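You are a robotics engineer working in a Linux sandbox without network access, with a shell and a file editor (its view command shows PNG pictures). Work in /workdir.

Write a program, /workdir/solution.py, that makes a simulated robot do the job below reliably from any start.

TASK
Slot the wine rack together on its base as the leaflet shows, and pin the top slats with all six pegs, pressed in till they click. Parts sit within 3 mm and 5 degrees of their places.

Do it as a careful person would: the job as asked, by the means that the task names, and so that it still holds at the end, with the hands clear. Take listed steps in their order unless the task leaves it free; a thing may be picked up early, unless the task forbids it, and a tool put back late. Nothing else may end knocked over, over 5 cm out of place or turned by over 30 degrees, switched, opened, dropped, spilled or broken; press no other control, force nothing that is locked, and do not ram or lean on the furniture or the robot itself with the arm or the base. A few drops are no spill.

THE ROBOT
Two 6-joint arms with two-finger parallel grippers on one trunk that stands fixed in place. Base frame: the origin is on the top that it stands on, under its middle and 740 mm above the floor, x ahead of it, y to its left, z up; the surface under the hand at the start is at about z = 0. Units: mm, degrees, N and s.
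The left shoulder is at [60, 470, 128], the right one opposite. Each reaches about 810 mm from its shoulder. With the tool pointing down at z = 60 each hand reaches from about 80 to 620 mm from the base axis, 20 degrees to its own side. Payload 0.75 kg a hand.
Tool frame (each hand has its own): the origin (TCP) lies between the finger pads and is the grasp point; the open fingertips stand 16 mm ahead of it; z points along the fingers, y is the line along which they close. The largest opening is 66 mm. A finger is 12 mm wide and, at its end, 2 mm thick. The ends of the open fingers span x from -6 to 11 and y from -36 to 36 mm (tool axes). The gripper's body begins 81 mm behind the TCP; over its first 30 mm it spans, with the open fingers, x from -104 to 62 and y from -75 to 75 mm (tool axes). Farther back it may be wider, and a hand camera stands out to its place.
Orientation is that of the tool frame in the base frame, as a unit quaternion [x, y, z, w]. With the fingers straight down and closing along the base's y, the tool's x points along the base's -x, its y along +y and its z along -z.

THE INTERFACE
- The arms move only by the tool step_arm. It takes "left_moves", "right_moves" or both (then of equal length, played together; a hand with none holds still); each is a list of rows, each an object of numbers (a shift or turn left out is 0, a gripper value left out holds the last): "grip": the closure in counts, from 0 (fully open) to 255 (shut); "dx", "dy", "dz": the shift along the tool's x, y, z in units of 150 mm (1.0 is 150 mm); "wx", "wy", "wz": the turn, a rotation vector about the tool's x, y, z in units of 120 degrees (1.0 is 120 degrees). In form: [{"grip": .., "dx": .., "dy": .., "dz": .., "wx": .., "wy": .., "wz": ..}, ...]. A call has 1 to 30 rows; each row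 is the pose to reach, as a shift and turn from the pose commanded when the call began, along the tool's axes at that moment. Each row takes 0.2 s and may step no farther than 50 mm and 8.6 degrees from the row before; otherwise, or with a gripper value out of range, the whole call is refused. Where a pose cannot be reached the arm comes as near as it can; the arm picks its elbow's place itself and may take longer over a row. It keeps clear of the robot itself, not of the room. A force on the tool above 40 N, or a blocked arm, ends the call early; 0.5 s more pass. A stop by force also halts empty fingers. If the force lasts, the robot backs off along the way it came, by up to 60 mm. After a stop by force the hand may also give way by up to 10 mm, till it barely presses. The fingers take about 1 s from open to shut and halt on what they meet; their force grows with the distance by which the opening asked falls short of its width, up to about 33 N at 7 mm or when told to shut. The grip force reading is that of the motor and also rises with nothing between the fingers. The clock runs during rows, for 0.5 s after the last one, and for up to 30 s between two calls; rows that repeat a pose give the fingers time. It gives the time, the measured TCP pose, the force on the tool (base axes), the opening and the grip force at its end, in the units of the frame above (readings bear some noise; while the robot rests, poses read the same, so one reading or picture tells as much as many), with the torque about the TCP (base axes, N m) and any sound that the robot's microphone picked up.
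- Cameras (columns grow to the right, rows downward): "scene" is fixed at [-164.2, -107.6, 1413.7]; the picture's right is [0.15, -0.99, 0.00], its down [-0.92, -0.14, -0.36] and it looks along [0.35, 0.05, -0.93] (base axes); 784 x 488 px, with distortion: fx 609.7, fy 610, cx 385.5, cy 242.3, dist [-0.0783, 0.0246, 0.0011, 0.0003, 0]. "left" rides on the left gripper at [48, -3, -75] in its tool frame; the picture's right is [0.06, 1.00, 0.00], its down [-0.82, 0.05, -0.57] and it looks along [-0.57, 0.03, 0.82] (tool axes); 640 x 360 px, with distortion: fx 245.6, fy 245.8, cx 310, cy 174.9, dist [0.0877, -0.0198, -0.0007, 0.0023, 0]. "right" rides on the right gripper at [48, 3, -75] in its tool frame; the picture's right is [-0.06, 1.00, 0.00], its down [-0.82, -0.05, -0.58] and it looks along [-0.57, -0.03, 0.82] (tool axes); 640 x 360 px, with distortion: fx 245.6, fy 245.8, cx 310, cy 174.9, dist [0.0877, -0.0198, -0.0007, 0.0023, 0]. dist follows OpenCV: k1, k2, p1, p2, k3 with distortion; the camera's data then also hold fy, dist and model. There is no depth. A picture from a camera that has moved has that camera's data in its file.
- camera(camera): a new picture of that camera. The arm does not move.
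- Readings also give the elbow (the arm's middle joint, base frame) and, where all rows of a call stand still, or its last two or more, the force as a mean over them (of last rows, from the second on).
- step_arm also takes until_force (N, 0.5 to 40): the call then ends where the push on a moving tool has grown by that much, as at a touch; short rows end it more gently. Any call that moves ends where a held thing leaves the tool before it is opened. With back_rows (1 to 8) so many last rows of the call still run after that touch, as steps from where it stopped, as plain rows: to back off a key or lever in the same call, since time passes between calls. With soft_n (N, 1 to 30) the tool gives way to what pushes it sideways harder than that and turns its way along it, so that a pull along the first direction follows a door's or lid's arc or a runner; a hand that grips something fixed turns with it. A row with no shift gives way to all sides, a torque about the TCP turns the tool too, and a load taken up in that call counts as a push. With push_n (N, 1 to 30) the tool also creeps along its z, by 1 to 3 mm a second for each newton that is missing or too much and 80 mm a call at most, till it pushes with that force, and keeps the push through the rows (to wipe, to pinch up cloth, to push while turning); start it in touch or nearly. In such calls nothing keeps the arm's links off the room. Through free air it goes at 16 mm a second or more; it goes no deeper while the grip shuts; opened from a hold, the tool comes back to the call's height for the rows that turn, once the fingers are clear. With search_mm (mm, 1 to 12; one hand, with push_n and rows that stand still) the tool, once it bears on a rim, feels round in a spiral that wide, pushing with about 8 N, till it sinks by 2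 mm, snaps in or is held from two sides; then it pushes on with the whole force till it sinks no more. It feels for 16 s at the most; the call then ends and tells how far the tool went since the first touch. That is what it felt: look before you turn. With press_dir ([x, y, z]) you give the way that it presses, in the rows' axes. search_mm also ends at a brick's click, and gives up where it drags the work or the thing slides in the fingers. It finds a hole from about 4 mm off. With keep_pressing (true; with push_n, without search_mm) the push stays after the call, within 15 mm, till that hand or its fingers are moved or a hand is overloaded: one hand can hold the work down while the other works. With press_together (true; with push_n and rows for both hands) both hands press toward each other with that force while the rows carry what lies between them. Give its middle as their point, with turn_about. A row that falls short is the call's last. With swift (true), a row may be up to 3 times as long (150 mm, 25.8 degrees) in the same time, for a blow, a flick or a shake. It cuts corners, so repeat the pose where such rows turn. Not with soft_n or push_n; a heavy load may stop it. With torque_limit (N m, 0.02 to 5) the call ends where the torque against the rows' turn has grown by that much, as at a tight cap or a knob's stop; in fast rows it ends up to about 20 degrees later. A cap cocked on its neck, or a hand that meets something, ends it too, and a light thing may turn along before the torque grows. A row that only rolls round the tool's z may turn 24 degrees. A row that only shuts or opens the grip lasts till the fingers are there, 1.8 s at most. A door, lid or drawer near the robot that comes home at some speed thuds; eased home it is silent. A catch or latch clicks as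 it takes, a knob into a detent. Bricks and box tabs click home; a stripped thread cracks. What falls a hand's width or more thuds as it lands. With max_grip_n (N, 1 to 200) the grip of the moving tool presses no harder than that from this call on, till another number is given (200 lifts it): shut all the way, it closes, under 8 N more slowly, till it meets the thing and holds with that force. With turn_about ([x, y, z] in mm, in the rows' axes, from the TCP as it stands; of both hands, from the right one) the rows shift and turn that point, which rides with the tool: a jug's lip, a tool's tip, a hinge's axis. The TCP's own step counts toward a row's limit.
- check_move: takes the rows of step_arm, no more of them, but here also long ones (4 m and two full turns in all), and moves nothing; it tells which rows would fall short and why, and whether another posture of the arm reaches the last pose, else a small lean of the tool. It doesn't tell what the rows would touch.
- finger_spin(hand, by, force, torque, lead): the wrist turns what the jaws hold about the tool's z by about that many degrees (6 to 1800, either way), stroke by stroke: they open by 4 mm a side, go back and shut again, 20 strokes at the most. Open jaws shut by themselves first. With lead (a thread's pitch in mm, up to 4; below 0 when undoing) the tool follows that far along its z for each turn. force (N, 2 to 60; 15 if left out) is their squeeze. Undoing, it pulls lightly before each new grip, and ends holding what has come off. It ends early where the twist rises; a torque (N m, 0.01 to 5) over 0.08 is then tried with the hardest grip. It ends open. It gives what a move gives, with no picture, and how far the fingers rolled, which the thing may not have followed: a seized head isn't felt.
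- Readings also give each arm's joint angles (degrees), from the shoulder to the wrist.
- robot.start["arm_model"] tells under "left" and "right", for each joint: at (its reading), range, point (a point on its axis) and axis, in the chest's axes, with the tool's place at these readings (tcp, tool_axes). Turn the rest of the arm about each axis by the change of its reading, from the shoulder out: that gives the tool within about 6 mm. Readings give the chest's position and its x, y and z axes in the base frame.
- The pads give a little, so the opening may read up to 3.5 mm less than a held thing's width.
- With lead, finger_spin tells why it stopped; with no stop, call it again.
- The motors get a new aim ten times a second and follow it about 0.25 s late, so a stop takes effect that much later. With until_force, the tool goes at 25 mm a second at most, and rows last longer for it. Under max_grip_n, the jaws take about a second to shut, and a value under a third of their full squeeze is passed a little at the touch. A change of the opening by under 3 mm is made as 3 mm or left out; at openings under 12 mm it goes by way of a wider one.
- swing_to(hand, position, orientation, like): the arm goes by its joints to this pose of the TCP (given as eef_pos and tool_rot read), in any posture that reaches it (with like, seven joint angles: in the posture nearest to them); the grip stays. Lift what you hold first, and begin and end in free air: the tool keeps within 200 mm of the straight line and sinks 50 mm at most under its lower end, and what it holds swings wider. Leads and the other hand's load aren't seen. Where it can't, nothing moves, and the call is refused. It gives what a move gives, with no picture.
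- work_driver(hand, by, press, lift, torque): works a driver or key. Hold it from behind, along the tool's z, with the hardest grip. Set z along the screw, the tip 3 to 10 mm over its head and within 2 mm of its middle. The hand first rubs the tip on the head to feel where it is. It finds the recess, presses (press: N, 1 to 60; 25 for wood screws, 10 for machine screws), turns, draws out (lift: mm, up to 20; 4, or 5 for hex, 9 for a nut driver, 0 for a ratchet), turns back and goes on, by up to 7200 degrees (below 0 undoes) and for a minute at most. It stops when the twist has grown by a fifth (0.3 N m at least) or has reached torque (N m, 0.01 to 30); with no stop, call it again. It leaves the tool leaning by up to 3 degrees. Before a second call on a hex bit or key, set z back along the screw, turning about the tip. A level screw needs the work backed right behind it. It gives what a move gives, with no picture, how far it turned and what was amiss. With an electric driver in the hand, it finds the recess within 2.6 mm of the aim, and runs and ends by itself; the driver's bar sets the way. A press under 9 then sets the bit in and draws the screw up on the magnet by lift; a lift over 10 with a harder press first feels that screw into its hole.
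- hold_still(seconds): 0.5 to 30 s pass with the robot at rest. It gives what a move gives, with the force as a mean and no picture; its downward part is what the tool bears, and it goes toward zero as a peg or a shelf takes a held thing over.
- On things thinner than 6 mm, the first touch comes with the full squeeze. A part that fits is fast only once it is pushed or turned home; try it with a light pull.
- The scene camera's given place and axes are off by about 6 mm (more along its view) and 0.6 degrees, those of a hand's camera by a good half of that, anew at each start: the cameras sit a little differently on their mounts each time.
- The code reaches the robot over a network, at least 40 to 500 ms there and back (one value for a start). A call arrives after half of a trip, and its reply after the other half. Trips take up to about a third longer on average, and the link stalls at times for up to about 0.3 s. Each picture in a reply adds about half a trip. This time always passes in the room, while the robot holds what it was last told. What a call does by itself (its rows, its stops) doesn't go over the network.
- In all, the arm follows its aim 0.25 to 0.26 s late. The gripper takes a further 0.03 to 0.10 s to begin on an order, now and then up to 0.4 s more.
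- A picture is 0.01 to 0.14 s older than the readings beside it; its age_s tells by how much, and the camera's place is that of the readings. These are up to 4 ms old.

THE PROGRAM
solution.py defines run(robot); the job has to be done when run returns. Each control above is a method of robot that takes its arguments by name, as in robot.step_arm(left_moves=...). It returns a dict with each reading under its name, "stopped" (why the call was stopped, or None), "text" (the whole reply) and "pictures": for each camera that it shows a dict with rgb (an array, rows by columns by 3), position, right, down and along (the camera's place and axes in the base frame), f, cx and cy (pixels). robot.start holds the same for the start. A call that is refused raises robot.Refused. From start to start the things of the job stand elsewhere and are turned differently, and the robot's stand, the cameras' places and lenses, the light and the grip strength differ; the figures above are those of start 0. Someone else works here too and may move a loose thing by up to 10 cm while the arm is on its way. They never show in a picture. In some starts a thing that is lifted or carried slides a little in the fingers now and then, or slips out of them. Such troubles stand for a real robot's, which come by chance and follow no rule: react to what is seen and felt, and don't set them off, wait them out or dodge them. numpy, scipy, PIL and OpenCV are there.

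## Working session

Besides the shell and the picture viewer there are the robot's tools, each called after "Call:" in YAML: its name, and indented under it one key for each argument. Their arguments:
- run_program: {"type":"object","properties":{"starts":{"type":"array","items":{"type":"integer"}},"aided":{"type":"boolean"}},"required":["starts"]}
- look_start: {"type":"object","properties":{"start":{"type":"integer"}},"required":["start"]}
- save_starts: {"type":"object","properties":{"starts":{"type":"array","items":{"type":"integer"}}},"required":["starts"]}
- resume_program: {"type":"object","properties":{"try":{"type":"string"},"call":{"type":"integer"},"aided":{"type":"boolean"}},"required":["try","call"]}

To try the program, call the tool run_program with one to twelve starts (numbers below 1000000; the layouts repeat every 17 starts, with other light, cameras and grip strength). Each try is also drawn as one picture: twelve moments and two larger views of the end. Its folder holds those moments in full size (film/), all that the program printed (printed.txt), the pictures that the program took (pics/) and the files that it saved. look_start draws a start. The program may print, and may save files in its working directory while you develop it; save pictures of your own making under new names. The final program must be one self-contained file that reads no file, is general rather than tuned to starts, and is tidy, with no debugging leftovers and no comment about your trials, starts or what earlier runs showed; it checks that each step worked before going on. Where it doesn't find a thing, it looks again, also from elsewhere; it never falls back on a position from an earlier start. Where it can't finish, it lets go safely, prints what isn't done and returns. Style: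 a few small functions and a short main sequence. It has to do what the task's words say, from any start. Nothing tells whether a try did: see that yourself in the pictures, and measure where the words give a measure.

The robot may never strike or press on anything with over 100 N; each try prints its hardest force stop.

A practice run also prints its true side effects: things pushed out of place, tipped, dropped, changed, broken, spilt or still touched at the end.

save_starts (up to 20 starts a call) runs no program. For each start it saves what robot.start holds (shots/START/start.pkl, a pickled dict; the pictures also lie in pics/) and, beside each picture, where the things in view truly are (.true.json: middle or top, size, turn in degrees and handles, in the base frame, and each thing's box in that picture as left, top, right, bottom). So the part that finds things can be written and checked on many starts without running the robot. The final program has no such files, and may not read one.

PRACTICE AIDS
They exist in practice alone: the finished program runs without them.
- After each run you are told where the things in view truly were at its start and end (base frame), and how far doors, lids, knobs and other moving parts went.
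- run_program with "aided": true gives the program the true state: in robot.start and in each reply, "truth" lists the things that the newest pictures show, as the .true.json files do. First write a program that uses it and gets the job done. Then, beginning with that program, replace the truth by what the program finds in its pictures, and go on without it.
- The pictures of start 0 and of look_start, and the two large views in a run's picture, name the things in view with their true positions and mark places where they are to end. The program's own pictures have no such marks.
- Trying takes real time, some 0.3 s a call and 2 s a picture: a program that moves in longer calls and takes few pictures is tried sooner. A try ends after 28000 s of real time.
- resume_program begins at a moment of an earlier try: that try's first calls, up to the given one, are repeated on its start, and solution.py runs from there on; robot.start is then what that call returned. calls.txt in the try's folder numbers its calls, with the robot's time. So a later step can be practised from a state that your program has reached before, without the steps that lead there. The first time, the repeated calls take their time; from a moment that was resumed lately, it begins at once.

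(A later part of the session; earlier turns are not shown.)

```bash
cd /workdir; cat src/e_find.py
```

```text
# ---------------------------------------------------------------- finding parts on the table

CELL, CORNER, CELLS = 3.0, np.array([-12.0, -720.0]), (272, 496)


def unexplained(sight, known):
    """The picture's class maps without what the known parts account for."""
    classes = sight.classes.copy()
    for part in known:
        local = apply(inverse(sight.T) @ part.T, part.kind.points)
        if (local[:, 2] > 30).all():
            mask = np.zeros(classes.shape[:2], np.uint8)
            outline = cv2.convexHull(np.round(sight.pixels(local)).astype(np.int32))
            cv2.polylines(cv2.fillConvexPoly(mask, outline, 1), [outline], True, 1, 4)
            classes[mask > 0, :BARE] = 0
    return classes


def votes(sights, maps, colour, level):
    """From -1 to 1 for each cell at this height: is it filled with this colour, as seen from all sides?"""
    x, y = np.meshgrid(*((np.arange(n // 4) * 4 + 1.5) * CELL + c for n, c in zip(CELLS, CORNER)))
    total = np.zeros(CELLS[::-1] + (3,), np.float32)
    for sight, classes in zip(sights, maps):
        pixels = sight.project(np.dstack([x, y, 0 * x + level]).astype(np.float32))
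        total += cv2.remap(classes, cv2.resize(pixels, CELLS), None, cv2.INTER_LINEAR)
    return (total[..., colour] - total[..., BARE]) / (total.sum(2) + 0.7)


def stencils(kind, rest):
    """For a few heights, weights that reward the part's section and punish the space round it."""
    reach = int(norm(apply(rest, kind.edges[:, :3])[:, :2]).max() / CELL) + 6
    x, y = np.meshgrid(*[np.arange(-reach, reach + 1) * CELL] * 2)
    top = apply(rest, kind.edges[:, :3])[:, 2].max()
    levels = (0.35 * top, 0.8 * top, top + 22)
    distances = [distance_to(kind.wood, apply(inverse(rest), np.dstack([x, y, 0 * x + z]))) for z in levels]
    near = cv2.dilate(np.uint8(np.minimum(*distances[:2]) < 0), np.ones((9, 9), np.uint8)) > 0
    out = []
    for level, distance in zip(levels, distances):
        inside, ring = distance < 0, near & (distance > 3)
        weights = inside / max(inside.sum(), 1) - 0.5 * ring / ring.sum()
        out.append((level, np.float32(weights * (0.4 if inside.any() else 0.2) * 1.4)))
    return out


def candidates(sights, known, kind, rest):
    """Likely poses of a part of this kind on the table, best first."""
    maps = [unexplained(sight, known) for sight in sights]
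    layers = [(votes(sights, maps, kind.colour, level), weights) for level, weights in stencils(kind, rest)]
    headings = {PEG: range(0, 360, 15), LEAFLET: range(-130, -49, 3)}.get(kind, range(0, 180, 3))
    best, best_heading = np.full(CELLS[::-1], -9, np.float32), np.zeros(CELLS[::-1])
    for heading in headings:
        score = 0
        for layer, weights in layers:
            M = cv2.getRotationMatrix2D((len(weights) // 2,) * 2, -heading, 1)
            score += cv2.filter2D(layer, -1, cv2.warpAffine(weights, M, weights.shape), borderType=cv2.BORDER_CONSTANT)
        best_heading[score > best] = heading
        best = np.maximum(best, score)
    j, i = np.nonzero((best == cv2.dilate(best, np.ones((7, 7), np.uint8))) & (best > 0.05))
    order = np.argsort(-best[j, i])[:40]
    i, j = i[order], j[order]
    return shift(CORNER[0] + CELL * i, CORNER[1] + CELL * j) @ turn('z', best_heading[j, i]) @ rest


def overlap(part, others):
    """How deep the part reaches into any of the others."""
    return max([-distance_to(b.kind.solids, apply(inverse(b.T) @ a.T, a.kind.inner_points)).min()
                for other in others for a, b in ((part, other), (other, part))], default=-99)


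def remember(*things):
    return [(thing, dict(vars(thing))) for thing in things]


def restore(states):
    for thing, state in states:
        vars(thing).update(state)


class Scene:
    """The parts, the cameras, and what is believed about them."""

    def __init__(self, start):
        self.arms = [Arm('left', 1, start), Arm('right', -1, start)]
        self.overview = SceneCamera(start)
        self.parts = [Part(kind) for kind, count in (
            (BASE, 1), (HOLDER, 1), (DRILLED, 2), (NOTCHED, 2), (RAIL, 4), (SLAT, 3), (LEAFLET, 1), (PEG, 6))
            for _ in range(count)]
        self.base, self.table_colour, self.random = self.parts[0], {}, np.random.default_rng(0)
        self.belief = Belief([*self.arms, self.overview, *self.parts])

    def known(self, but=()):
        return [part for part in self.parts if part.T is not None and part not in but]

    def loose(self):
        return [part for part in self.known() if part.kind in HOLDS and not part.home]

    def rack(self):
        return [self.base] + [part for part in self.known() if part.slot is not None]

    def fast(self):
        """The parts that cannot move but with the base: pressed pegs, and parts with others on top."""
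        top = max((part.slot[2, 3] for part in self.rack()[1:]), default=0)
        return [part for part in self.parts if part.home and (part.kind is PEG or part.slot[2, 3] < top)]

    def solids(self, but=()):
        return [solid for part in self.known([*but, *(arm.load for arm in self.arms)]) for solid in part.solids()]

    def other(self, arm):
        return self.arms[arm is self.arms[0]]

    def room(self, arm, solids, other_at=None):
        """What this arm has to keep clear of; the other arm is taken to be parked unless its posture is given."""
        other = self.other(arm)
        return Room(TABLE + FIXTURES + solids + other.solids(other.parked() if other_at is None else other_at))

    def set_down(self, part, T, doubt):
        """Takes the part to be resting at about T."""
        part.T = T
        self.belief.forget(part, 0)
        self.slide([part], doubt)

    def slide(self, parts, doubt):
        """Allows for the parts having slid over the table together by about doubt."""
        heading = 120 / norm(parts[0].kind.high - parts[0].kind.low)
        self.belief.loosen(parts, doubt * np.array([1, 1, 0.01, 0.005, 0.005, heading]), shift(*parts[0].middle()))

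    def traces(self, sights, parts):
        return [trace for sight in sights for trace in sight.trace(parts, self.known(parts))]

    def realign(self, parts, sights, reaches, covariance=None, samples=200):
        """Moves doubtful parts together to where they fit these pictures best, and tells how well."""
        traces = sorted(self.traces(sights, parts), key=lambda trace: -trace.weight.sum())[:4 + 2 * len(parts)]
        frame = parts[0].T
        views = [inverse(trace.sight.T) @ frame for trace in traces]

        def score(steps, reach):
            moves = twist(steps)
            return sum(t.evidence(A @ moves @ inverse(A), reach) for t, A in zip(traces, views)) + np.zeros(len(steps))

        best = best_step(score, self.belief.covariance(parts[0]) if covariance is None else covariance, reaches, samples)
        for part in parts:
            part.T = frame @ twist(best) @ inverse(frame) @ part.T
        return score(best[None], 1.5)[0] / (agreement(traces)[1] + 20)

    def learn_colours(self, sights):
        for owner in (*self.arms, self.overview):
            colours = np.vstack([sight.table_colours() for sight in sights if sight.owner is owner])
            redness = colours[:, 0] / colours[:, 1]
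            self.table_colour[owner] = np.median(colours[redness < np.percentile(redness, 50)], 0)
        for sight in sights:
            sight.classify(self.table_colour[sight.owner])

    def calibrate(self, owner, sights, seed=0):
        """Learns a camera's true geometry from its pictures of the known parts; tells how well they fit then."""
        for share, reaches in ((1.0, (14, 12, 10, 8, 6)), (0.1, (6, 5, 4, 3, 2, 2))):
            traces = self.traces(sights, self.known())
            step = best_step(lambda steps, reach: sum(t.evidence(twist(-steps @ t.sight.leverage.T), reach)
                                                      for t in traces) + np.zeros(len(steps)),
                             share * self.belief.covariance(owner), reaches, 400, seed)
            self.belief.push(owner, step)
            for sight in sights:
                sight.nudge(np.zeros(6))
        self.belief.update(self.traces(sights, self.known()), (3, 2, 2), keep=False)
        traces = self.traces(sights, self.known())
        self.belief.update(traces, (1.5, 1, 1), keep=False)
        return agreement(traces)[0]

    def find_base(self, sights):
        """Finds the base in the overview and calibrates both arms on it."""
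        overviews, guesses = [sight for sight in sights if sight.owner is self.overview], []
        for source in (overviews, sights):
            for T in candidates(source, [], BASE, BASE.rest)[:4]:
                self.set_down(self.base, T, 15.0)
                guesses.append((self.realign([self.base], overviews[-2:], (6, 4, 2.5, 1.5)), self.base.T))
        for _, T in sorted(guesses, key=lambda guess: -guess[0])[:3]:
            self.set_down(self.base, T, 15.0)
            before = remember(self.belief, self.overview, *self.arms, *sights)
            self.belief.update(self.traces(overviews, [self.base]), (2, 1, 1))
            if all(self.calibrate_surely(arm, [s for s in sights if s.owner is arm]) for arm in self.arms):
                return
            restore(before)
        self.base.T = None

    def calibrate_surely(self, arm, sights):
        things = self.belief, self.base, self.overview, *self.arms, *sights
        before, tries = remember(*things), []
        while len(tries) < 5 and not any(fit > 0.75 for fit, _ in tries):
            restore(before)
            tries.append((self.calibrate(arm, sights, len(tries)), remember(*things)))
        fit, state = max(tries, key=lambda attempt: attempt[0])
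        restore(state)
        self.belief.update(self.traces(sights, [self.base]), (1,))
        return fit > 0.55

    def place_missing(self, sights, rejected):
        """Puts each missing part on the best free candidate."""
        for kind in dict.fromkeys(part.kind for part in self.parts if part.T is None):
            found = iter(candidates(sights, self.known(), kind, kind.rest))
            for part in [p for p in self.parts if p.kind is kind and p.T is None]:
                for T in found:
                    self.set_down(part, T, 3.0)
                    if overlap(part, self.known([part])) < (1.5 if kind is PEG else 2.5 if kind is SLAT else 3.5) and not any(
                            k is kind and norm(part.middle() - at) < 10 for k, at in rejected):
                        self.fit_candidate(part, sights)
                        break
                else:
                    part.T = None

    def fit_candidate(self, part, sights):
        about, fits = shift(*part.middle()), []
        for T in [part.T] + [about @ turn('z', 180) @ inverse(about) @ part.T] * (part.kind is PEG):
            self.set_down(part, T, 6.0 if part.kind in (PEG, LEAFLET) else 2.5)
            fits.append((self.realign([part], sights, (4, 2.5, 1.5)), part.T))
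        self.set_down(part, max(fits, key=lambda fit: fit[0])[1], 3.0)

    def sort_boards(self, boards, sights):
        """Tells the drilled boards from the notched ones by their top edges."""
        def fit(part, kind):
            guess = Part(kind)
            guess.T = part.T
            traces = [trace for sight in sights for trace in sight.trace([guess], self.known([part]))]
            for trace in traces:
                trace.equations(1)
            return agreement(traces)[0]

        kinds = sorted((part.kind for part in boards), key=lambda kind: kind is NOTCHED)
        for part, kind in zip(sorted(boards, key=lambda p: fit(p, NOTCHED) - fit(p, DRILLED)), kinds):
            part.kind = kind

    def recalibrate_overview(self, sights):
        self.belief.forget(self.overview, np.diag(self.overview.DOUBT ** 2) / 4)
        overviews = [sight for sight in sights if sight.owner is self.overview]
        self.calibrate(self.overview, overviews[-1:])
        self.belief.update(self.traces(overviews, self.known()), (1,))

    def find(self, sights):
        """Looks for all missing parts in these pictures, and keeps those that fit."""
        rejected = []
        for _ in range(4):
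            missing = [part for part in self.parts if part.T is None]
            self.place_missing(sights, rejected)
            fresh = [part for part in missing if part.T is not None]
            self.belief.update(self.traces(sights, self.known()), (2, 1.5), keep=False)
            self.sort_boards([part for part in fresh if part.kind in (NOTCHED, DRILLED)], sights)
            for part in fresh:
                if part.kind is not PEG:
                    self.realign([part], sights, (2.5, 1.5), np.diag([64.0, 0, 0, 0, 0, 0]), 50)
            traces = self.traces(sights, self.known())
            self.belief.update(traces, (1.5, 1, 1), keep=False)
            for part in fresh:
                share, amount = agreement(traces, [part])
                if share < 0.45 or amount < 15:
                    rejected.append((part.kind, part.middle()))
                    part.T = None
            if len(self.known()) == len(self.parts) or not fresh:
                break
        self.belief.update([trace for trace in traces if trace.part.T is not None], (1,))

    def follow(self, sights, doubtful=()):
        """Follows all parts in new pictures; those that are no longer where they were count as missing."""
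        for part in self.known(self.rack() + [arm.load for arm in self.arms]):
            self.slide([part], 0.15)
        self.slide(self.rack(), 0.3)
        for arm in self.arms:
            self.belief.P[arm_joints := self.belief.slots[arm][:6], arm_joints] += 0.01 ** 2
        for part in doubtful:
            self.realign([part], sights, (6, 4, 2.5, 1.5))
        traces = self.traces(sights, self.known())
        self.belief.update(traces, (2.5, 1.5, 1, 1))
        for part in self.astray(traces):
            self.chase(part, sights)
        return traces

    def astray(self, traces):
        """The parts that are not where they were thought to be. The base stands for all that is fast on it."""
        fast, out = self.fast(), []
        for part in self.known(fast):
            share, amount = agreement(traces, [part, *fast * (part is self.base)])
            if (share < 0.22 and amount > 25) if part.kind is PEG else (share < 0.35 and amount > 60):
                out.append(part)
        return out

    def chase(self, part, sights):
        """Seeks a part ever farther from where it was; if it is not there, it counts as missing."""
        group = self.rack() if part is self.base else [part]
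        before = remember(self.belief, self.overview, *self.arms, *self.parts, *sights)
        holder = next((arm for arm in self.arms if arm.load is part), None)
        for far in (1, 4):
            if holder:
                self.belief.loosen(group, [4 * far, 1, 4 * far, 2, 6 * far + 12 * (part.kind is PEG), 2], holder.pose())
            elif part.slot is not None:
                self.belief.loosen(group, far * np.array([3, 2, 3, 3, 2, 2]), part.T @ shift(*part.kind.middle))
            else:
                self.slide(group, 7.0 * (far if part is self.base else 1))
            self.realign(group, sights, (10, 7, 5, 3, 2, 1.5), samples=300 * far)
            traces = self.traces(sights, group)
            self.belief.update(traces, (2.5, 1.5, 1, 1))
            share, amount = agreement(traces)
            if share > 0.45 and amount > 15:
                return
            restore(before)
        if part is not self.base:
            part.T, part.slot, part.home = None, None, False
```

```bash
cd /workdir; cat src/f_plan.py src/g_rack.py
```

```text
# ---------------------------------------------------------------- keeping clear

def cloud(hull, spacing):
    """Points spread over the skin of a convex solid."""
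    corners = hull.corners
    points = (corners + np.linspace(0, 1, 41)[:, None, None, None] * (corners[:, None] - corners)).reshape(-1, 3)
    points = points[hull.distance(points) > -1]
    return np.vstack([corners, points[np.unique(np.round(points / spacing), axis=0, return_index=True)[1]]])


FINGER_CLOUDS = [cloud(hull, 11) for hull in FINGERS]
LINK_CLOUDS = [(frame, cloud(hull, 18 if frame == 5 else 32), 3 if frame == 5 else 10)
               for frame, hull in LINKS if frame > 1]
TABLE = [(box_hull((-60, -900, -300), (900, 900, -3)), np.eye(4))]
FIXTURES = [(box_hull(low, high), np.eye(4)) for low, high in (
    ((815, -900, 0), (900, 900, 900)), ((-300, 780, 0), (900, 900, 900)), ((-300, -900, 0), (900, -780, 900)),
    ((-300, -50, 0), (48, 50, 900)), ((-300, -200, 250), (0, 200, 900)))] + [
    (round_hull([(radius, 0), (radius, height)]), shift(60, y))
    for y in (470, -470) for radius, height in ((108, 12), (68, 78), (52, 160))]


def bodies(arm, q, opening, load=None):
    """The moving pieces of an arm in these postures, each as points, poses and extra room wanted."""
    F = arm.frames(q)
    out = [(points, F[5] @ shift(0, side * opening / 2), 0) for points, side in zip(FINGER_CLOUDS, (1, -1))]
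    out += [(points, F[frame], extra) for frame, points, extra in LINK_CLOUDS]
    return out + ([(load.kind.points, F[5] @ arm.grip, 0)] if load else [])


class Room:
    """Posed solids to keep clear of."""

    def __init__(self, solids):
        self.solids = [solid for solid, _ in solids]
        self.into = inverse(np.array([T @ solid.T for solid, T in solids]))
        self.low, self.high = (np.array([[getattr(s, end)] for s in self.solids]) for end in ('low', 'high'))

    def gaps(self, pieces, enough=25.0):
        """How near the pieces come to anything, for each of their poses."""
        gap = np.full(len(pieces[0][1]), enough)
        for points, poses, extra in pieces:
            middle = (points.min(0) + points.max(0)) / 2
            local = (poses @ np.r_[middle, 1] @ np.swapaxes(self.into, 1, 2))[..., :3]
            rough = norm(local - np.clip(local, self.low, self.high)) - norm(points - middle).max() - extra
            for k in np.flatnonzero((rough < gap).any(1)):
                near = np.flatnonzero((rough[k] < gap) & (gap > 0))
                A = self.into[k] @ poses[near]
                exact = self.solids[k].distance(points @ np.swapaxes(A[:, :3, :3], 1, 2) + A[:, None, :3, 3])
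                gap[near] = np.minimum(gap[near], exact.min(1) - extra)
        return gap


LEVERS = np.array([10, 10, 8, 4, 5, 2.5])


def between(a, b, step=10.0):
    return np.linspace(a, b, 2 + int(norm((b - a) * LEVERS) / step))


def stopovers(arm, ends, spread, random, count=150):
    """Random postures above both ends of a way and in between."""
    far = random.uniform(0, 1, (count, 1, 1))
    moves = far * (random.normal(0, 45 * spread, (count, 2, 3)) + [0, 0, 220])
    backed = arm.frames(ends)[5] @ shift(0, 0, -100 * far[..., 0] * random.uniform(0, 1, (count, 2)))
    above = arm.solve(shift(*np.moveaxis(moves, -1, 0)) @ backed)
    first, last = np.where(np.isnan(above), ends, above).swapaxes(0, 1)
    q = (first + random.uniform(-0.1, 1.1, (3, count, 1)) * (last - first)).reshape(-1, 6)
    q = np.vstack([*above, q + spread * random.normal([0, -12, -8, 0, 0, 0], [6, 14, 14, 8, 12, 15], q.shape)])
    return q[np.all((q > LOWEST) & (q < HIGHEST), 1)]


def shortest_way(nodes, passable):
    """Indices that lead from node 0 to node 1, trying each link only when it is wanted."""
    lengths, checked = norm((nodes[:, None] - nodes) * LEVERS) + 1, set()
    lengths[lengths > np.sort(lengths, 1)[:, :20].max(1, keepdims=True)] = np.inf
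    for _ in range(150):
        before, way = dijkstra(lengths, directed=False, indices=1, return_predecessors=True)[1], [0]
        while before[way[-1]] >= 0:
            way.append(before[way[-1]])
        blocked = [link for link in zip(way, way[1:]) if link not in checked and not passable(*nodes[list(link)])]
        checked.update(zip(way, way[1:]))
        if not blocked:
            return way[:len(way) * (len(way) > 1)]
        for a, b in blocked:
            lengths[a, b] = lengths[b, a] = np.inf


def route(arm, goal, room):
    """Postures that lead the arm to the goal clear of the room."""
    random, ends = np.random.default_rng(0), np.array([arm.q, goal])
    if np.isnan(goal).any():
        raise NoWay('out of reach of the %s arm' % arm.name)
    end_gaps = room.gaps(bodies(arm, ends, arm.width, arm.load))

    def clear(q):
        wanted = 0.7 * end_gaps - 1 + 0.06 * norm((q[:, None] - ends) * LEVERS)
        return room.gaps(bodies(arm, q, arm.width, arm.load), 21.0) >= np.minimum(wanted.min(1), 20)

    def passable(a, b):
        return clear(between(a, b)).all()

    if passable(*ends):
        return ends
    for spread in (0.7, 1.0, 1.5, 2.0):
        q = stopovers(arm, ends, spread, random)
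        nodes = np.vstack([ends, q[clear(q)]])
        way = shortest_way(nodes, passable)
        if way:
            short = [0]
            while short[-1] < len(way) - 1:
                short.append(next(k for k in range(len(way) - 1, short[-1], -1)
                                  if k == short[-1] + 1 or passable(nodes[way[short[-1]]], nodes[way[k]])))
            return nodes[way][short]
    raise NoWay('no way for the %s arm' % arm.name)


# ---------------------------------------------------------------- choosing grasps

def backed_off(tool):
    """Where the empty hand comes from and goes back to."""
    return shift(0, 0, 12) @ tool @ shift(0, 0, -38)


def lifted(tool):
    return shift(0, 0, 30) @ tool


class Holds:
    """Ways to hold one kind of part: tool poses in the part's frame, with their openings and costs."""

    def __init__(self, kind, thickness, tools, openings, costs, rough=False):
        tools = tools @ shift(-TIP_X)
        hand = [(points, tools, extra) for frame, points, extra in LINK_CLOUDS if frame == 5]
        free = Room([(solid, np.eye(4)) for solid in kind.solids]).gaps(hand) > 3
        self.thickness, self.tools = thickness, tools[free]
        self.openings, self.costs, self.rough = (a[free] for a in np.broadcast_arrays(openings, costs, rough))


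def upright_holds(kind, offsets):
    """Rails and boards are held by their faces; where it is tight, nearer to the top and opened less."""
    x, lean, spin, tight = combinations(offsets, np.arange(-60, 61, 10.0), (0, 180), (0, 1))
    tools = pointing(x, 0, kind.high[2] - 17 + 5 * tight, 0, lean, spin) @ shift(0, 0, -5 * tight)
    return Holds(kind, 15, tools, 28 - 5 * tight, (lean / 40) ** 2 + (x / 40) ** 2 + 2 * tight)


def slat_holds():
    x, lean, spin = combinations((-60, -30, 0, 30, 60), np.arange(-60, 61, 10.0), (0, 180))
    tips = pointing(x, 0, 2 + TIP_WIDTH / 2 * np.abs(np.sin(np.radians(lean))), 0, lean, spin)
    return Holds(SLAT, 40, tips @ shift(0, 0, -16), 49, (lean / 40) ** 2 + (x / 40) ** 2)


def peg_holds():
    """Pegs are held by the head. Held askew, by the shaft or end to end, one can only be brought nearer."""
    ways = [(32.5, skew, 28, abs(skew) / 10) for skew in range(-20, 21, 10)]
    ways += [(15, skew, 22 + abs(skew) / 4, 2 + (skew / 30) ** 2) for skew in range(-60, 61, 10)]
    ways += [(19.5, skew, 50, 3 + abs(abs(skew) - 90) / 5) for skew in (-80, -70, 70, 80, 90)]
    way, back, lean, spin = combinations(range(len(ways)), (0, 180), np.arange(0, 56, 5.0), (0, 180))
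    along, skew, opening, cost = np.array(ways)[way].T
    x, _, z = apply(PEG.rest, along[:, None] * [0, 0, 1]).T
    beyond = (z - 1.5 - TIP_WIDTH / 2 * np.sin(np.radians(lean))) / np.cos(np.radians(lean))
    tools = pointing(x, 0, z, 180 + skew + back, lean, spin) @ shift(0, 0, beyond - 16)
    rough = (cost > 0) | (back > 0)
    return Holds(PEG, 16, inverse(PEG.rest) @ tools, opening, ((lean - 30 * ~rough) / 40) ** 2 + cost, rough)


HOLDS = {RAIL: upright_holds(RAIL, (-84, 0, 84)), SLAT: slat_holds(), PEG: peg_holds(),
         **{kind: upright_holds(kind, (-30, 0, 30)) for kind in (NOTCHED, DRILLED)}}


def rate(arm, tools, openings, room=None):
    """How awkward it is to come to each of these tool poses; infinite where it cannot be done."""
    shape, tools = tools.shape[:-2], tools.reshape(-1, 4, 4)
    q = arm.solve(np.array([tools, lifted(tools), backed_off(tools)]))
    cost = (6 / (np.minimum(q - LOWEST, HIGHEST - q).min(0) + 3)).sum(1) + np.ptp(q, axis=0).max(1) / 30
    able = np.ptp(q, axis=0).max(1) < 35
    if room and able.any():
        opening = np.tile(np.broadcast_to(openings, shape).ravel()[able], 3)
        gap = room.gaps(bodies(arm, q[:, able].reshape(-1, 6), opening), 8.0).reshape(3, -1).min(0)
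        cost[able] += np.where(gap > 2.5, 2 / np.maximum(gap - 2, 0.5), np.inf)
    return np.where(able, cost, np.inf).reshape(shape)


def rate_holds(arm, kind, poses, room, chosen):
    """For each pose of a part and each hold, what it costs; holds not chosen are left infinite."""
    holds = HOLDS[kind]
    costs = np.full((len(poses), len(holds.costs)), np.inf)
    costs[:, chosen] = rate(arm, poses[:, None] @ holds.tools[chosen], holds.openings[chosen], room)
    return costs + holds.costs / 2


# ---------------------------------------------------------------- the rack

def board_slots(z):
    return shift(np.array([-HALF_SPAN, HALF_SPAN]), 0, z) @ turn('z', 90)


RAIL_ROWS, SLAT_ROWS = np.array([-RAIL_GAP, RAIL_GAP]), np.array([-SLAT_PITCH, 0, SLAT_PITCH])
STAGES = [(kind, list(slots)) for kind, slots in (
    (RAIL, shift(0, RAIL_ROWS, 20)), (NOTCHED, board_slots(60)), (RAIL, shift(0, RAIL_ROWS, 120)),
    (DRILLED, board_slots(160)), (SLAT, shift(0, SLAT_ROWS, 233)),
    (PEG, shift(*combinations((-HALF_SPAN, HALF_SPAN), SLAT_ROWS), 219)))]
PEG_PROUD, PEG_TOP = 14.0, np.array([0, 0, 38.0])


def joints(xs, ys, z):
    return np.stack(combinations(xs, ys, [z]), 1)


# Where each kind of part bears on what lies under it, and where it bears the next ones.
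ENDS = (-HALF_SPAN, HALF_SPAN)
FEET = {RAIL: joints(ENDS, 0, 8), NOTCHED: joints(RAIL_ROWS, 0, 8), DRILLED: joints(RAIL_ROWS, 0, 8),
        SLAT: joints(ENDS, 0, 0), PEG: joints(0, 0, 26)}
SEATS = {BASE: joints(ENDS, RAIL_ROWS, 28), RAIL: joints(ENDS, 0, 48), NOTCHED: joints(RAIL_ROWS, 0, 68),
         DRILLED: joints(SLAT_ROWS, 0, 73), SLAT: joints(ENDS, 0, 12)}


def fitted_slot(scene, kind, slot):
    """The pose of a slot, going by where the parts under it truly are."""
    T = scene.base.T @ slot
    seats = np.vstack([apply(part.T, SEATS[part.kind]) for part in scene.rack() if part.kind in SEATS])
    seats = apply(inverse(T), seats)
    off = np.array([min(seats - foot, key=norm) for foot in FEET[kind]])
    off *= norm(off)[:, None] < 5
    skew = (off[-1, 1] - off[0, 1]) / (np.ptp(FEET[kind][:, 0]) + 1e-9)
    return T @ shift(*off.mean(0)) @ turn('z', np.degrees(skew))


def misfit(scene, part, slot):
    """How far the part's feet are from their seats, along the slot's axes."""
    feet = apply(inverse(fitted_slot(scene, part.kind, slot)) @ part.T, FEET[part.kind])
    return np.abs(feet[np.argsort(feet[:, 0])] - FEET[part.kind]).max(0)


def turned_about(kind, T):
    """The poses in which a part of this kind is let go in the slot T."""
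    if kind is PEG:
        return T @ shift(0, 0, PEG_PROUD) @ turn('z', np.arange(0, 360, 15.0))
    return T @ turn('z', np.array([0, 180.0]))


class Carry:
    """A plan to take a part with one hold and to let it go at a pose."""

    def __init__(self, cost, arm, part, hold, goal, slot=None):
        self.cost, self.arm, self.part, self.goal, self.slot = cost, arm, part, goal, slot
        self.tool, self.opening = HOLDS[part.kind].tools[hold], HOLDS[part.kind].openings[hold]


def cheapest(plans):
    return min((plan for plan in plans if plan and plan.cost < np.inf), key=lambda plan: plan.cost, default=None)


def rate_picks(scene, part, solids, rough=False):
    chosen = ~HOLDS[part.kind].rough | rough
    return {arm: rate_holds(arm, part.kind, part.T[None], scene.room(arm, solids), chosen)[0] for arm in scene.arms}


def rate_slot(scene, kind, slot, solids):
    """For each arm and hold, the cost of the best way to put a part into this slot, and its pose then."""
    poses, out = turned_about(kind, scene.base.T @ slot), {}
    for arm in scene.arms:
        costs = rate_holds(arm, kind, poses, scene.room(arm, solids), ~HOLDS[kind].rough)
        out[arm] = costs.min(0), poses[costs.argmin(0)]
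    return out


def plan_carry(scene, parts, slots):
    """The easiest way to get one of the parts into one of the slots, or else to where that is easier."""
    kind, solids, plans = parts[0].kind, scene.solids(), []
    places = [rate_slot(scene, kind, slot, solids) for slot in slots]
    for part in parts:
        for arm, pick in rate_picks(scene, part, solids).items():
            for slot, (place, poses) in zip(slots, (rated[arm] for rated in places)):
                hold = np.argmin(pick + place)
                plans.append(Carry(pick[hold] + place[hold], arm, part, hold, poses[hold], slot))
    best = cheapest(plans)
    if best and best.cost < 9:
        return best
    return cheapest([best] + [plan_relay(scene, part, places, scene.solids([part])) for part in parts])


def free_spots(scene, kind, solids):
    """Poses on the table that have room for a part, and how crowded they are."""
    x, y, heading = scene.random.uniform((110, -420, 0), (560, 420, 360), (6000, 3)).T
    spots = shift(x, y) @ turn('z', heading) @ kind.rest
    gaps = Room(FIXTURES + solids).gaps([(kind.points[::3], spots, 0)], 40.0)
    return spots[gaps > 12], 20 / gaps[gaps > 12]


def plan_aside(scene, arm):
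    """Where the arm can best set down what it holds."""
    spots, crowding = free_spots(scene, arm.load.kind, scene.solids())
    tools = spots @ inverse(arm.grip)
    costs = crowding + norm(tools[:, :3, 3] - arm.pose()[:3, 3]) / 200
    best = np.argsort(costs + rate(arm, tools, 0))[:150]
    costs = costs[best] + rate(arm, tools[best], arm.width + 10, scene.room(arm, scene.solids()))
    if costs.min(initial=np.inf) == np.inf:
        raise NoWay('no room to set the %s down' % arm.load.kind.name)
    return spots[best[np.argmin(costs)]]


def plan_relay(scene, part, places, later):
    """A move to a spot on the table from which, amid the later solids, the part can go to one of the places."""
    kind, others = part.kind, scene.solids([part])
    picks = rate_picks(scene, part, scene.solids(), rough=True)
    onward = {arm: np.min([rated[arm][0] for rated in places], 0) for arm in scene.arms}
    if min(cost.min() for cost in picks.values()) == np.inf:
        return None
    spots, crowding = free_spots(scene, kind, others + later)

    def leg(costs, poses, solids):
        best = {arm: (cost <= np.sort(cost)[5]) & (cost < np.inf) for arm, cost in costs.items()}
        return np.array([cost + rate_holds(arm, kind, poses, solids and scene.room(arm, solids), best[arm])
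                         for arm, cost in costs.items()])

    hope = leg(picks, spots, None).min((0, 2)) + leg(onward, spots, None).min((0, 2)) + crowding
    for batch in np.array_split(np.argsort(hope)[:720], 6):
        total = leg(picks, spots[batch], others) + (leg(onward, spots[batch], later).min((0, 2)) + crowding[batch])[:, None]
        if total.size and total.min() < np.inf:
            arm, spot, hold = np.unravel_index(np.argmin(total), total.shape)
            return Carry(0.7 * total.min() + 4, scene.arms[arm], part, hold, spots[batch[spot]])


def plan_press(scene, peg):
    """The arm that can best press on this peg's head, and its pose then with the head at the origin."""
    tools = pointing(0, 0, 0, *combinations(np.arange(0, 360, 15.0), np.arange(0, 71, 10.0), (0, 90, 180, 270)))
    corners = joints((TIP_X - TIP_WIDTH / 2, TIP_X + TIP_WIDTH / 2), (-2, 2), 16) @ np.swapaxes(tools[:, :3, :3], 1, 2)
    lowest = corners[..., 2:] < corners[..., 2:].min(1, keepdims=True) + 0.3
    tools[:, :3, 3] = -(corners * lowest).sum(1) / lowest.sum(1)
    heads = shift(*apply(scene.base.T @ peg.slot, PEG_TOP)) @ shift(0, 0, np.array([[0], [12]]))
    costs = np.array([rate(arm, heads @ tools, 0, scene.room(arm, scene.solids([peg]))).max(0) + 8 * (1 + tools[:, 2, 2])
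                      for arm in scene.arms])
    if costs.min() == np.inf:
        raise NoWay('a peg cannot be pressed')
    arm, way = np.unravel_index(np.argmin(costs), costs.shape)
    return scene.arms[arm], tools[way]


def plan_clearing(scene, part):
    """A move for a part that would be hard to get at once the rack has grown; None if there is no need."""
    order = [kind for kind, _ in STAGES]
    staying = [s for p in scene.known() if p.kind not in order[:order.index(part.kind) + 1] for s in p.solids()]
    slots = [T for kind, slots in STAGES if kind is part.kind for T in slots]
    height = slots[-1][2, 3] + part.kind.high[2]
    later = staying + [(box_hull((-135, -95, 0), (135, 95, height)), scene.base.T)]
    now, then = (min(cost.min() for cost in rate_picks(scene, part, solids, True).values()) for solids in (staying, later))
    if then > now + 1:
        return plan_relay(scene, part, [rate_slot(scene, part.kind, T, staying) for T in slots], later)
```

```bash
cd /workdir; cat src/h_robot.py src/i_job.py
```

```text
# ---------------------------------------------------------------- moving and looking

def efforts(postures):
    """For each step of a path, the share of the longest row that it takes."""
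    T = chain(postures)[5]
    steps = untwist(inverse(T[:-1]) @ T[1:])
    return np.maximum(norm(steps[:, :3]) / 49, norm(steps[:, 3:]) / 8.4)


def resample(values, marks, wanted):
    return np.array([np.interp(wanted, marks, column) for column in values.T]).T


def spread_rows(paths, pace):
    """Equally many postures along each path, closer together at both ends."""
    paths = [np.vstack([between(a, b, 4.0) for a, b in zip(path, path[1:])]) for path in paths]
    marks = [np.r_[0, np.cumsum(efforts(path) + 1e-6)] for path in paths]
    counts = np.arange(1, int(max(mark[-1] for mark in marks) / pace) + 4)
    progress = np.cumsum(np.minimum(np.minimum(counts, counts[::-1]), 3))
    return [resample(path, mark, mark[-1] * progress / progress[-1]) for path, mark in zip(paths, marks)]


class Rig:
    """The robot, driven by the true geometry that the scene holds."""

    def __init__(self, robot):
        self.robot, self.scene, self.last_sight = robot, Scene(robot.start), {}
        self.arms = self.scene.arms

    def call(self, control, **arguments):
        try:
            reply = getattr(self.robot, control)(**arguments)
        except self.robot.Refused as refusal:
            raise Trouble(str(refusal))
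        for arm in self.arms:
            arm.read(reply)
            if arm.load and arm.load.T is not None:
                arm.load.T = arm.pose() @ arm.grip
        return reply

    def swing(self, arm, command):
        """Goes to a posture by its joints; this also makes sure of what the arm is commanded to."""
        T = arm.as_read(command)
        self.call('swing_to', hand=arm.name, position=T[:3, 3].tolist(),
                  orientation=Rotation.from_matrix(T[:3, :3]).as_quat().tolist())
        arm.command = command

    def play(self, commands, **limits):
        """Sends joint commands as rows; gives the last reply."""
        paths = {arm: np.vstack([arm.command, rows]) for arm, rows in commands.items()}
        pieces = np.ceil(np.max([efforts(path) for path in paths.values()], 0) + 1e-6).astype(int)
        wanted = np.concatenate([k + np.arange(1, n + 1) / n for k, n in enumerate(pieces)])
        for chunk in np.array_split(wanted, 1 + len(wanted) // 25):
            moves = {}
            for arm, path in paths.items():
                rows = resample(path, np.arange(len(path)), chunk)
                steps = untwist(inverse(arm.as_read(arm.command)) @ arm.as_read(rows)) / np.repeat([150, 120], 3)
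                moves[arm.name + '_moves'] = [dict(zip(('dx', 'dy', 'dz', 'wx', 'wy', 'wz'), s)) for s in steps.tolist()]
                arm.command = rows[-1]
            reply = self.call('step_arm', **moves, **limits)
            if reply['stopped']:
                for arm in paths:
                    arm.command = arm.q
                raise Trouble('stopped: %s' % reply['stopped'])
        return reply

    def glide(self, paths, pace=0.7, free=True):
        """Takes arms along paths of postures. What is left over in free air is made up for from then on."""
        rows = spread_rows([np.vstack([arm.q, path]) for arm, path in paths.items()], pace)
        reply = self.play({arm: arm.commands_for(postures) for arm, postures in zip(paths, rows)})
        for arm, postures in zip(paths, rows):
            arm.bias = np.clip(0.85 * arm.bias + 0.4 * free * np.abs(arm.ways) * (arm.q - postures[-1]), -0.4, 0.4)
        return reply

    def travel(self, arm, posture):
        scene = self.scene
        self.glide({arm: route(arm, posture, scene.room(arm, scene.solids(), scene.other(arm).q))[1:]})

    def park(self, arm):
        if np.abs(arm.q - arm.parked()).max() > 3:
            self.travel(arm, arm.parked())

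    def make_room(self, arm, postures):
        """Parks the other arm if it is in the way of these postures."""
        other = self.scene.other(arm)
        if Room(other.solids(other.q)).gaps(bodies(arm, postures, OPEN)).min() < 25:
            self.park(other)

    def straight(self, arm, T, pace=0.2, free=True):
        here = arm.pose()
        path = arm.solve(here @ twist(np.linspace(0, 1, 7)[1:, None] * untwist(inverse(here) @ T)))
        if np.isnan(path).any():
            raise NoWay('out of reach of the %s arm' % arm.name)
        return self.glide({arm: path}, pace, free)

    def settle(self, arm, T, within=0.7, free=True):
        """Brings the tool to T as exactly as the joints allow; height and turn matter less."""
        for _ in range(5):
            here = arm.pose()
            error = np.r_[here[:3, 3] - T[:3, 3], untwist(inverse(T) @ here)[3:]]
            if norm(error * [1, 1, 0.4, 0.6, 0.6, 0.6]) < within:
                break
            self.straight(arm, T, free=free)

    def bear_down(self, arm, T, force):
        """Makes the fingertips, at T, push straight down with this force."""
        above, q = arm.solve(shift(0, 0, np.array([10, 0])) @ T)
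        ways = np.round(0.55 * np.clip((q - above) / NEGLIGIBLE, -1, 1))
        strain = joint_torques(q, HAND + 16, [0, 0, -force]) / STIFFNESS
        return self.play({arm: np.linspace(arm.command, q + lag(q, ways) - arm.bias + strain, 6)[1:]})

    def open_to(self, arm, width):
        if abs(width - arm.width) > 1.5 or not width:
            counts = round(float(np.clip((OPEN - width) / 0.26, 0, 255))) if width else 255
            self.call('step_arm', **{arm.name + '_moves': [{'grip': counts}]})

    def pictures(self, *owners):
        sights = []
        for owner in owners:
            picture = self.call_camera(owner.name)
            sights.append(Sight(owner, picture, self.arms))
            self.last_sight[owner] = sights[-1]
            if self.scene.table_colour:
                sights[-1].classify(self.scene.table_colour[owner])
        return sights

    def call_camera(self, name):
        return self.robot.camera(camera=name)['pictures'][name]

    def look(self, *owners, doubtful=()):
        """Brings the scene up to date with new pictures."""
        traces = self.scene.follow(self.pictures(*owners), doubtful)
        for arm in self.arms:
            if arm.load and arm.load.T is not None:
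                arm.grip = inverse(arm.pose()) @ arm.load.T
        return traces

    def watch(self, arm, point, distance, part=None, keep_out=()):
        """Brings this arm's camera to where it has a good view of the point, or of the part there."""
        scene, other = self.scene, self.scene.other(arm)
        heading, lean, far, spin = combinations(np.arange(0, 360, 15.0), (25, 40, 52, 64, 76), (1, 1.25, 1.6), (0, 180))
        eyes = pointing(*point, heading, lean, spin) @ shift(0, 0, -distance * far) @ turn('y', 18)
        q = arm.solve(eyes @ shift(*-arm.mount[:3, 3]))
        able = np.flatnonzero(np.minimum(q - LOWEST, HIGHEST - q).min(1) > 4)
        room = scene.room(arm, scene.solids() + list(keep_out) + (other.load.solids() if other.load else []), other.q)
        able = able[room.gaps(bodies(arm, q[able], OPEN), 30.0) >= 30]
        crossing = norm(np.cross(unit(eyes[:, :3, 3] - point), unit(other.camera(other.q)[0][:3, 3] - point)))
        worth = (0.4 + crossing) / far * np.sin(np.radians(lean)) ** 0.3 - norm((q - arm.q) * LEVERS) / 5000
        able = able[np.argsort(-worth[able])][:24]
        if part:
            worth[able] *= [self.view_of(part, arm, q[k]) * far[k] + 1 for k in able]
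        self.open_to(arm, OPEN)
        for k in able[np.argsort(-worth[able])][:4]:
            try:
                return self.glide({arm: route(arm, q[k], room)[1:]})
            except NoWay:
                continue

    def view_of(self, part, arm, q):
        """How much of the part's edges the arm's camera would see from this posture."""
        sight = copy.copy(self.last_sight[arm])
        sight.q, sight.postures = q, [(a, q if a is arm else a.q) for a in self.arms]
        sight.nudge(np.zeros(6))
        return agreement(self.scene.traces([sight], [part]))[1]


# ---------------------------------------------------------------- the steps of the job

# Places to look from, for the left arm: x, y, z, heading, lean and spin. The right arm mirrors them.
SURVEY = [(300, 260, 310, -40, 5, 0), (300, 210, 310, -50, 5, 0), (360, 290, 300, -90, 20, 0),
          (440, 230, 290, -10, 25, 0), (340, 340, 310, 0, 3, 0), (190, 250, 310, 0, -3, 0), (230, 220, 290, -140, 10, 0),
          (310, 420, 310, -90, 0, 0), (330, 450, 300, 70, 5, 0), (400, 300, 280, -25, 15, 172)]


def survey_posture(arm, place):
    return unchain(inverse(arm.shoulder) @ pointing(*np.multiply(place, [1, arm.side, 1, arm.side, 1, arm.side])))


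def survey(rig):
    """Looks over the table from many sides, learns the arms' true geometry and finds the parts."""
    scene = rig.scene
    sights = rig.pictures(scene.overview, *rig.arms)
    for arm in rig.arms:
        rig.swing(arm, survey_posture(arm, SURVEY[0]))
    for k, place in enumerate(SURVEY[1:]):
        rig.glide({arm: survey_posture(arm, place) for arm in rig.arms})
        sights += rig.pictures(*rig.arms, *[scene.overview] * (k in (4, 7)))
    rig.glide({arm: arm.parked() for arm in rig.arms})
    scene.learn_colours(sights)
    scene.find_base(sights)
    if scene.base.T is None:
        raise Trouble('the base was not found')
    scene.find(sights)
    scene.recalibrate_overview(sights)


def find_missing(rig):
    """Looks for missing parts, from ever more sides."""
    scene, sights = rig.scene, []
    for point in [None, (350, 250), (350, -250), (520, -50), (170, 0), (250, 480), (300, -480)]:
        if len(scene.known()) == len(scene.parts):
            return
        for arm in rig.arms:
            rig.park(arm)
        if point:
            for arm in rig.arms:
                rig.watch(arm, np.r_[point, 20], 330)
        sights = sights[-9:] + rig.pictures(scene.overview, *rig.arms)
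        scene.find(sights)


def gripping(arm):
    """Tells whether the fingers are as far apart as their load makes them."""
    return arm.width > 3 if arm.load.kind is PEG else -5 < arm.width - HOLDS[arm.load.kind].thickness < 2


def check_hold(arm):
    if arm.load.T is None or not gripping(arm):
        raise Trouble('the %s is not in the hand' % arm.load.kind.name)


def fetch(rig, plan):
    """Takes the part and lifts it."""
    scene, arm, part = rig.scene, plan.arm, plan.part
    rig.park(scene.other(arm))
    rig.open_to(arm, plan.opening)
    rig.travel(arm, arm.solve(backed_off(part.T @ plan.tool)))
    known, before = len(scene.known()), part.middle()
    scene.slide([part], 1.0)
    rig.look(arm, scene.overview)
    if len(scene.known()) < known or norm(part.middle() - before) > 8:
        raise Trouble('something has been moved')
    rig.settle(arm, backed_off(part.T @ plan.tool), 2.0)
    rig.straight(arm, shift(0, 0, 0.5) @ part.T @ plan.tool, free=False)
    rig.settle(arm, part.T @ plan.tool, 1.2, free=False)
    rig.open_to(arm, 0)
    arm.load, arm.grip, part.slot = part, inverse(arm.pose()) @ part.T, None
    arm.grip[1, 3] -= apply(arm.grip, plan.tool[:3, 3])[1]
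    check_hold(arm)
    rig.straight(arm, lifted(arm.pose()))
    check_hold(arm)


def look_at_load(rig, arm, *owners, doubt=1.0):
    """Measures how the part sits in the fingers."""
    check_hold(arm)
    turning = 4.0 if arm.load.kind is PEG else 1.0
    rig.scene.belief.loosen([arm.load], doubt * np.array([1.5, 0.6, 1.5, 0.5 * turning, 1.5 * turning, 0.5 * turning]),
                            arm.pose())
    rig.look(arm, *owners, doubtful=[arm.load] * (doubt > 0.5))
    check_hold(arm)


def let_go(rig, arm):
    rig.open_to(arm, min(arm.width + 9, OPEN))
    arm.load = None
    rig.straight(arm, backed_off(arm.pose()))


def put_down(rig, arm, spot):
    """Sets the held part on the table."""
    part = arm.load
    rig.travel(arm, arm.solve(lifted(spot @ inverse(arm.grip))))
    if part.kind is not PEG:
        look_at_load(rig, arm)
    check_hold(arm)
    tool = spot @ inverse(arm.grip)
    rig.settle(arm, shift(0, 0, 6) @ tool, 1.5)
    rig.straight(arm, shift(0, 0, -0.7 * (part.kind is not PEG)) @ tool, 0.06, free=False)
    let_go(rig, arm)
    rig.scene.set_down(part, spot, 4.0 if part.kind is PEG else 2.0)
    rig.look(arm, doubtful=[part])


def seat(rig, plan):
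    """Lowers the held part into its slot while both cameras watch, and lets go once it is in."""
    scene, arm, part = rig.scene, plan.arm, plan.part
    other, in_slot = scene.other(arm), inverse(scene.base.T @ plan.slot) @ plan.goal
    entry, allowed = (16.0, (3.5, 3.5, PEG_PROUD + 6)) if part.kind is PEG else (12.0, (2, 2, 2))

    def tool(height):
        return shift(0, 0, height) @ fitted_slot(scene, part.kind, plan.slot) @ in_slot @ inverse(arm.grip)

    def is_in(doubt=1.0):
        look_at_load(rig, arm, other, doubt=doubt)
        return np.all(misfit(scene, part, plan.slot) < allowed)

    rig.travel(arm, arm.solve(tool(30)))
    check_hold(arm)
    rig.watch(other, part.middle() - [0, 0, 20], 150 if part.kind is PEG else 240, part,
              arm.solids(arm.solve(tool(0))) + arm.solids(arm.solve(backed_off(tool(0)))))
    for _ in range(3):
        if is_in():
            break
        rig.settle(arm, tool(entry + 4), 1.5)
        if is_in(0.3):
            break
        rig.settle(arm, tool(entry))
        rig.straight(arm, tool(-1.5), 0.06, free=False)
        if is_in():
            break
        rig.straight(arm, shift(0, 0, 20) @ arm.pose())
    else:
        raise Trouble('the %s does not go in' % part.kind.name)
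    part.slot = plan.slot
    let_go(rig, arm)
    scene.belief.loosen([part], np.array([1, 1, 1.5, 1, 1, 0.5]), part.T)
    rig.look(arm, other)
    if part.T is None or np.any(misfit(scene, part, plan.slot) > np.maximum(allowed, (3, 3, 2))):
        raise Trouble('the %s has not stayed in its place' % part.kind.name)
    part.home = part.kind is not PEG


def press(rig, peg):
    """Pushes a peg that stands in its hole down with the shut fingertips till it clicks."""
    scene = rig.scene
    arm, way = plan_press(scene, peg)
    other, clicked = scene.other(arm), False

    def tool(height):
        return shift(*apply(fitted_slot(scene, PEG, peg.slot), PEG_TOP) + [0, 0, height]) @ way

    rig.make_room(arm, arm.solve(np.array([tool(0), tool(40), backed_off(tool(20))])))
    rig.open_to(arm, 0)
    rig.travel(arm, arm.solve(tool(40)))
    rig.watch(other, peg.middle(), 170, peg, arm.solids(arm.solve(tool(0))))
    rig.look(other)
    if peg.T is None:
        raise Trouble('the peg is gone')
    proud = misfit(scene, peg, peg.slot)[2]
    rig.settle(arm, tool(proud + 5), 1.0)
    for force, height in ((12, 10), (22, 6), (25, 4), (28, 4)):
        clicked = 'snap' in rig.bear_down(arm, tool(min(height, proud)), force)['text']
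        if clicked:
            rig.bear_down(arm, tool(0), 22)
            break
    rig.straight(arm, tool(40))
    peg.T = fitted_slot(scene, PEG, peg.slot) @ shift(0, 0, 0 if clicked else proud / 2)
    scene.belief.forget(peg, np.diag([0.1, 0.1, 1 if clicked else 25, 0.1, 0.1, 0]))
    peg.home = clicked
    rig.look(other, doubtful=[peg] * (not clicked))
    peg.home = clicked or peg.T is not None and misfit(scene, peg, peg.slot)[2] < 1


def recover(rig):
    """Gets both hands empty and into free air."""
    for arm in rig.arms:
        if arm.load and not gripping(arm):
            arm.load.T = None
            let_go(rig, arm)
        if arm.load and arm.load.T is None:
            raise Trouble('something is in the hand that cannot be seen')
        if arm.load:
            rig.straight(arm, lifted(arm.pose()))
            rig.park(rig.scene.other(arm))
            put_down(rig, arm, plan_aside(rig.scene, arm))


def carry_out(rig, plan):
    fetch(rig, plan)
    if plan.slot is None:
        put_down(rig, plan.arm, plan.goal)
    else:
        seat(rig, plan)


def attempt(rig, step, *arguments):
    try:
        step(rig, *arguments)
    except Trouble as trouble:
        print('Trying again:', trouble)
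        recover(rig)
    find_missing(rig)


def clear_the_way(rig):
    """Moves the parts that the growing rack would hide."""
    for part in rig.scene.loose():
        plan = part.T is not None and plan_clearing(rig.scene, part)
        if plan:
            attempt(rig, carry_out, plan)


def fill(rig, kind, slots):
    """Puts a part of this kind into each of the slots."""
    scene = rig.scene
    for _ in range(4 * len(slots) + 4):
        free = [slot for slot in slots if not any(part.home and part.slot is slot for part in scene.parts)]
        parts = [part for part in scene.loose() if part.kind is kind]
        standing = [part for part in parts if kind is PEG and part.slot is not None]
        plan = free and parts and not standing and plan_carry(scene, parts, free)
        if standing:
            attempt(rig, press, standing[0])
        elif plan:
            attempt(rig, carry_out, plan)
        else:
            break
    if free:
        raise Trouble('%d of the places for a %s could not be filled' % (len(free), kind.name))


def run(robot):
    rig = Rig(robot)
    try:
        survey(rig)
        find_missing(rig)
        for kind, slots in STAGES:
            if kind is not PEG:
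                clear_the_way(rig)
            fill(rig, kind, slots)
    except Trouble as trouble:
        print('Not done:', trouble)
    for arm in rig.arms:
        rig.park(arm)
```

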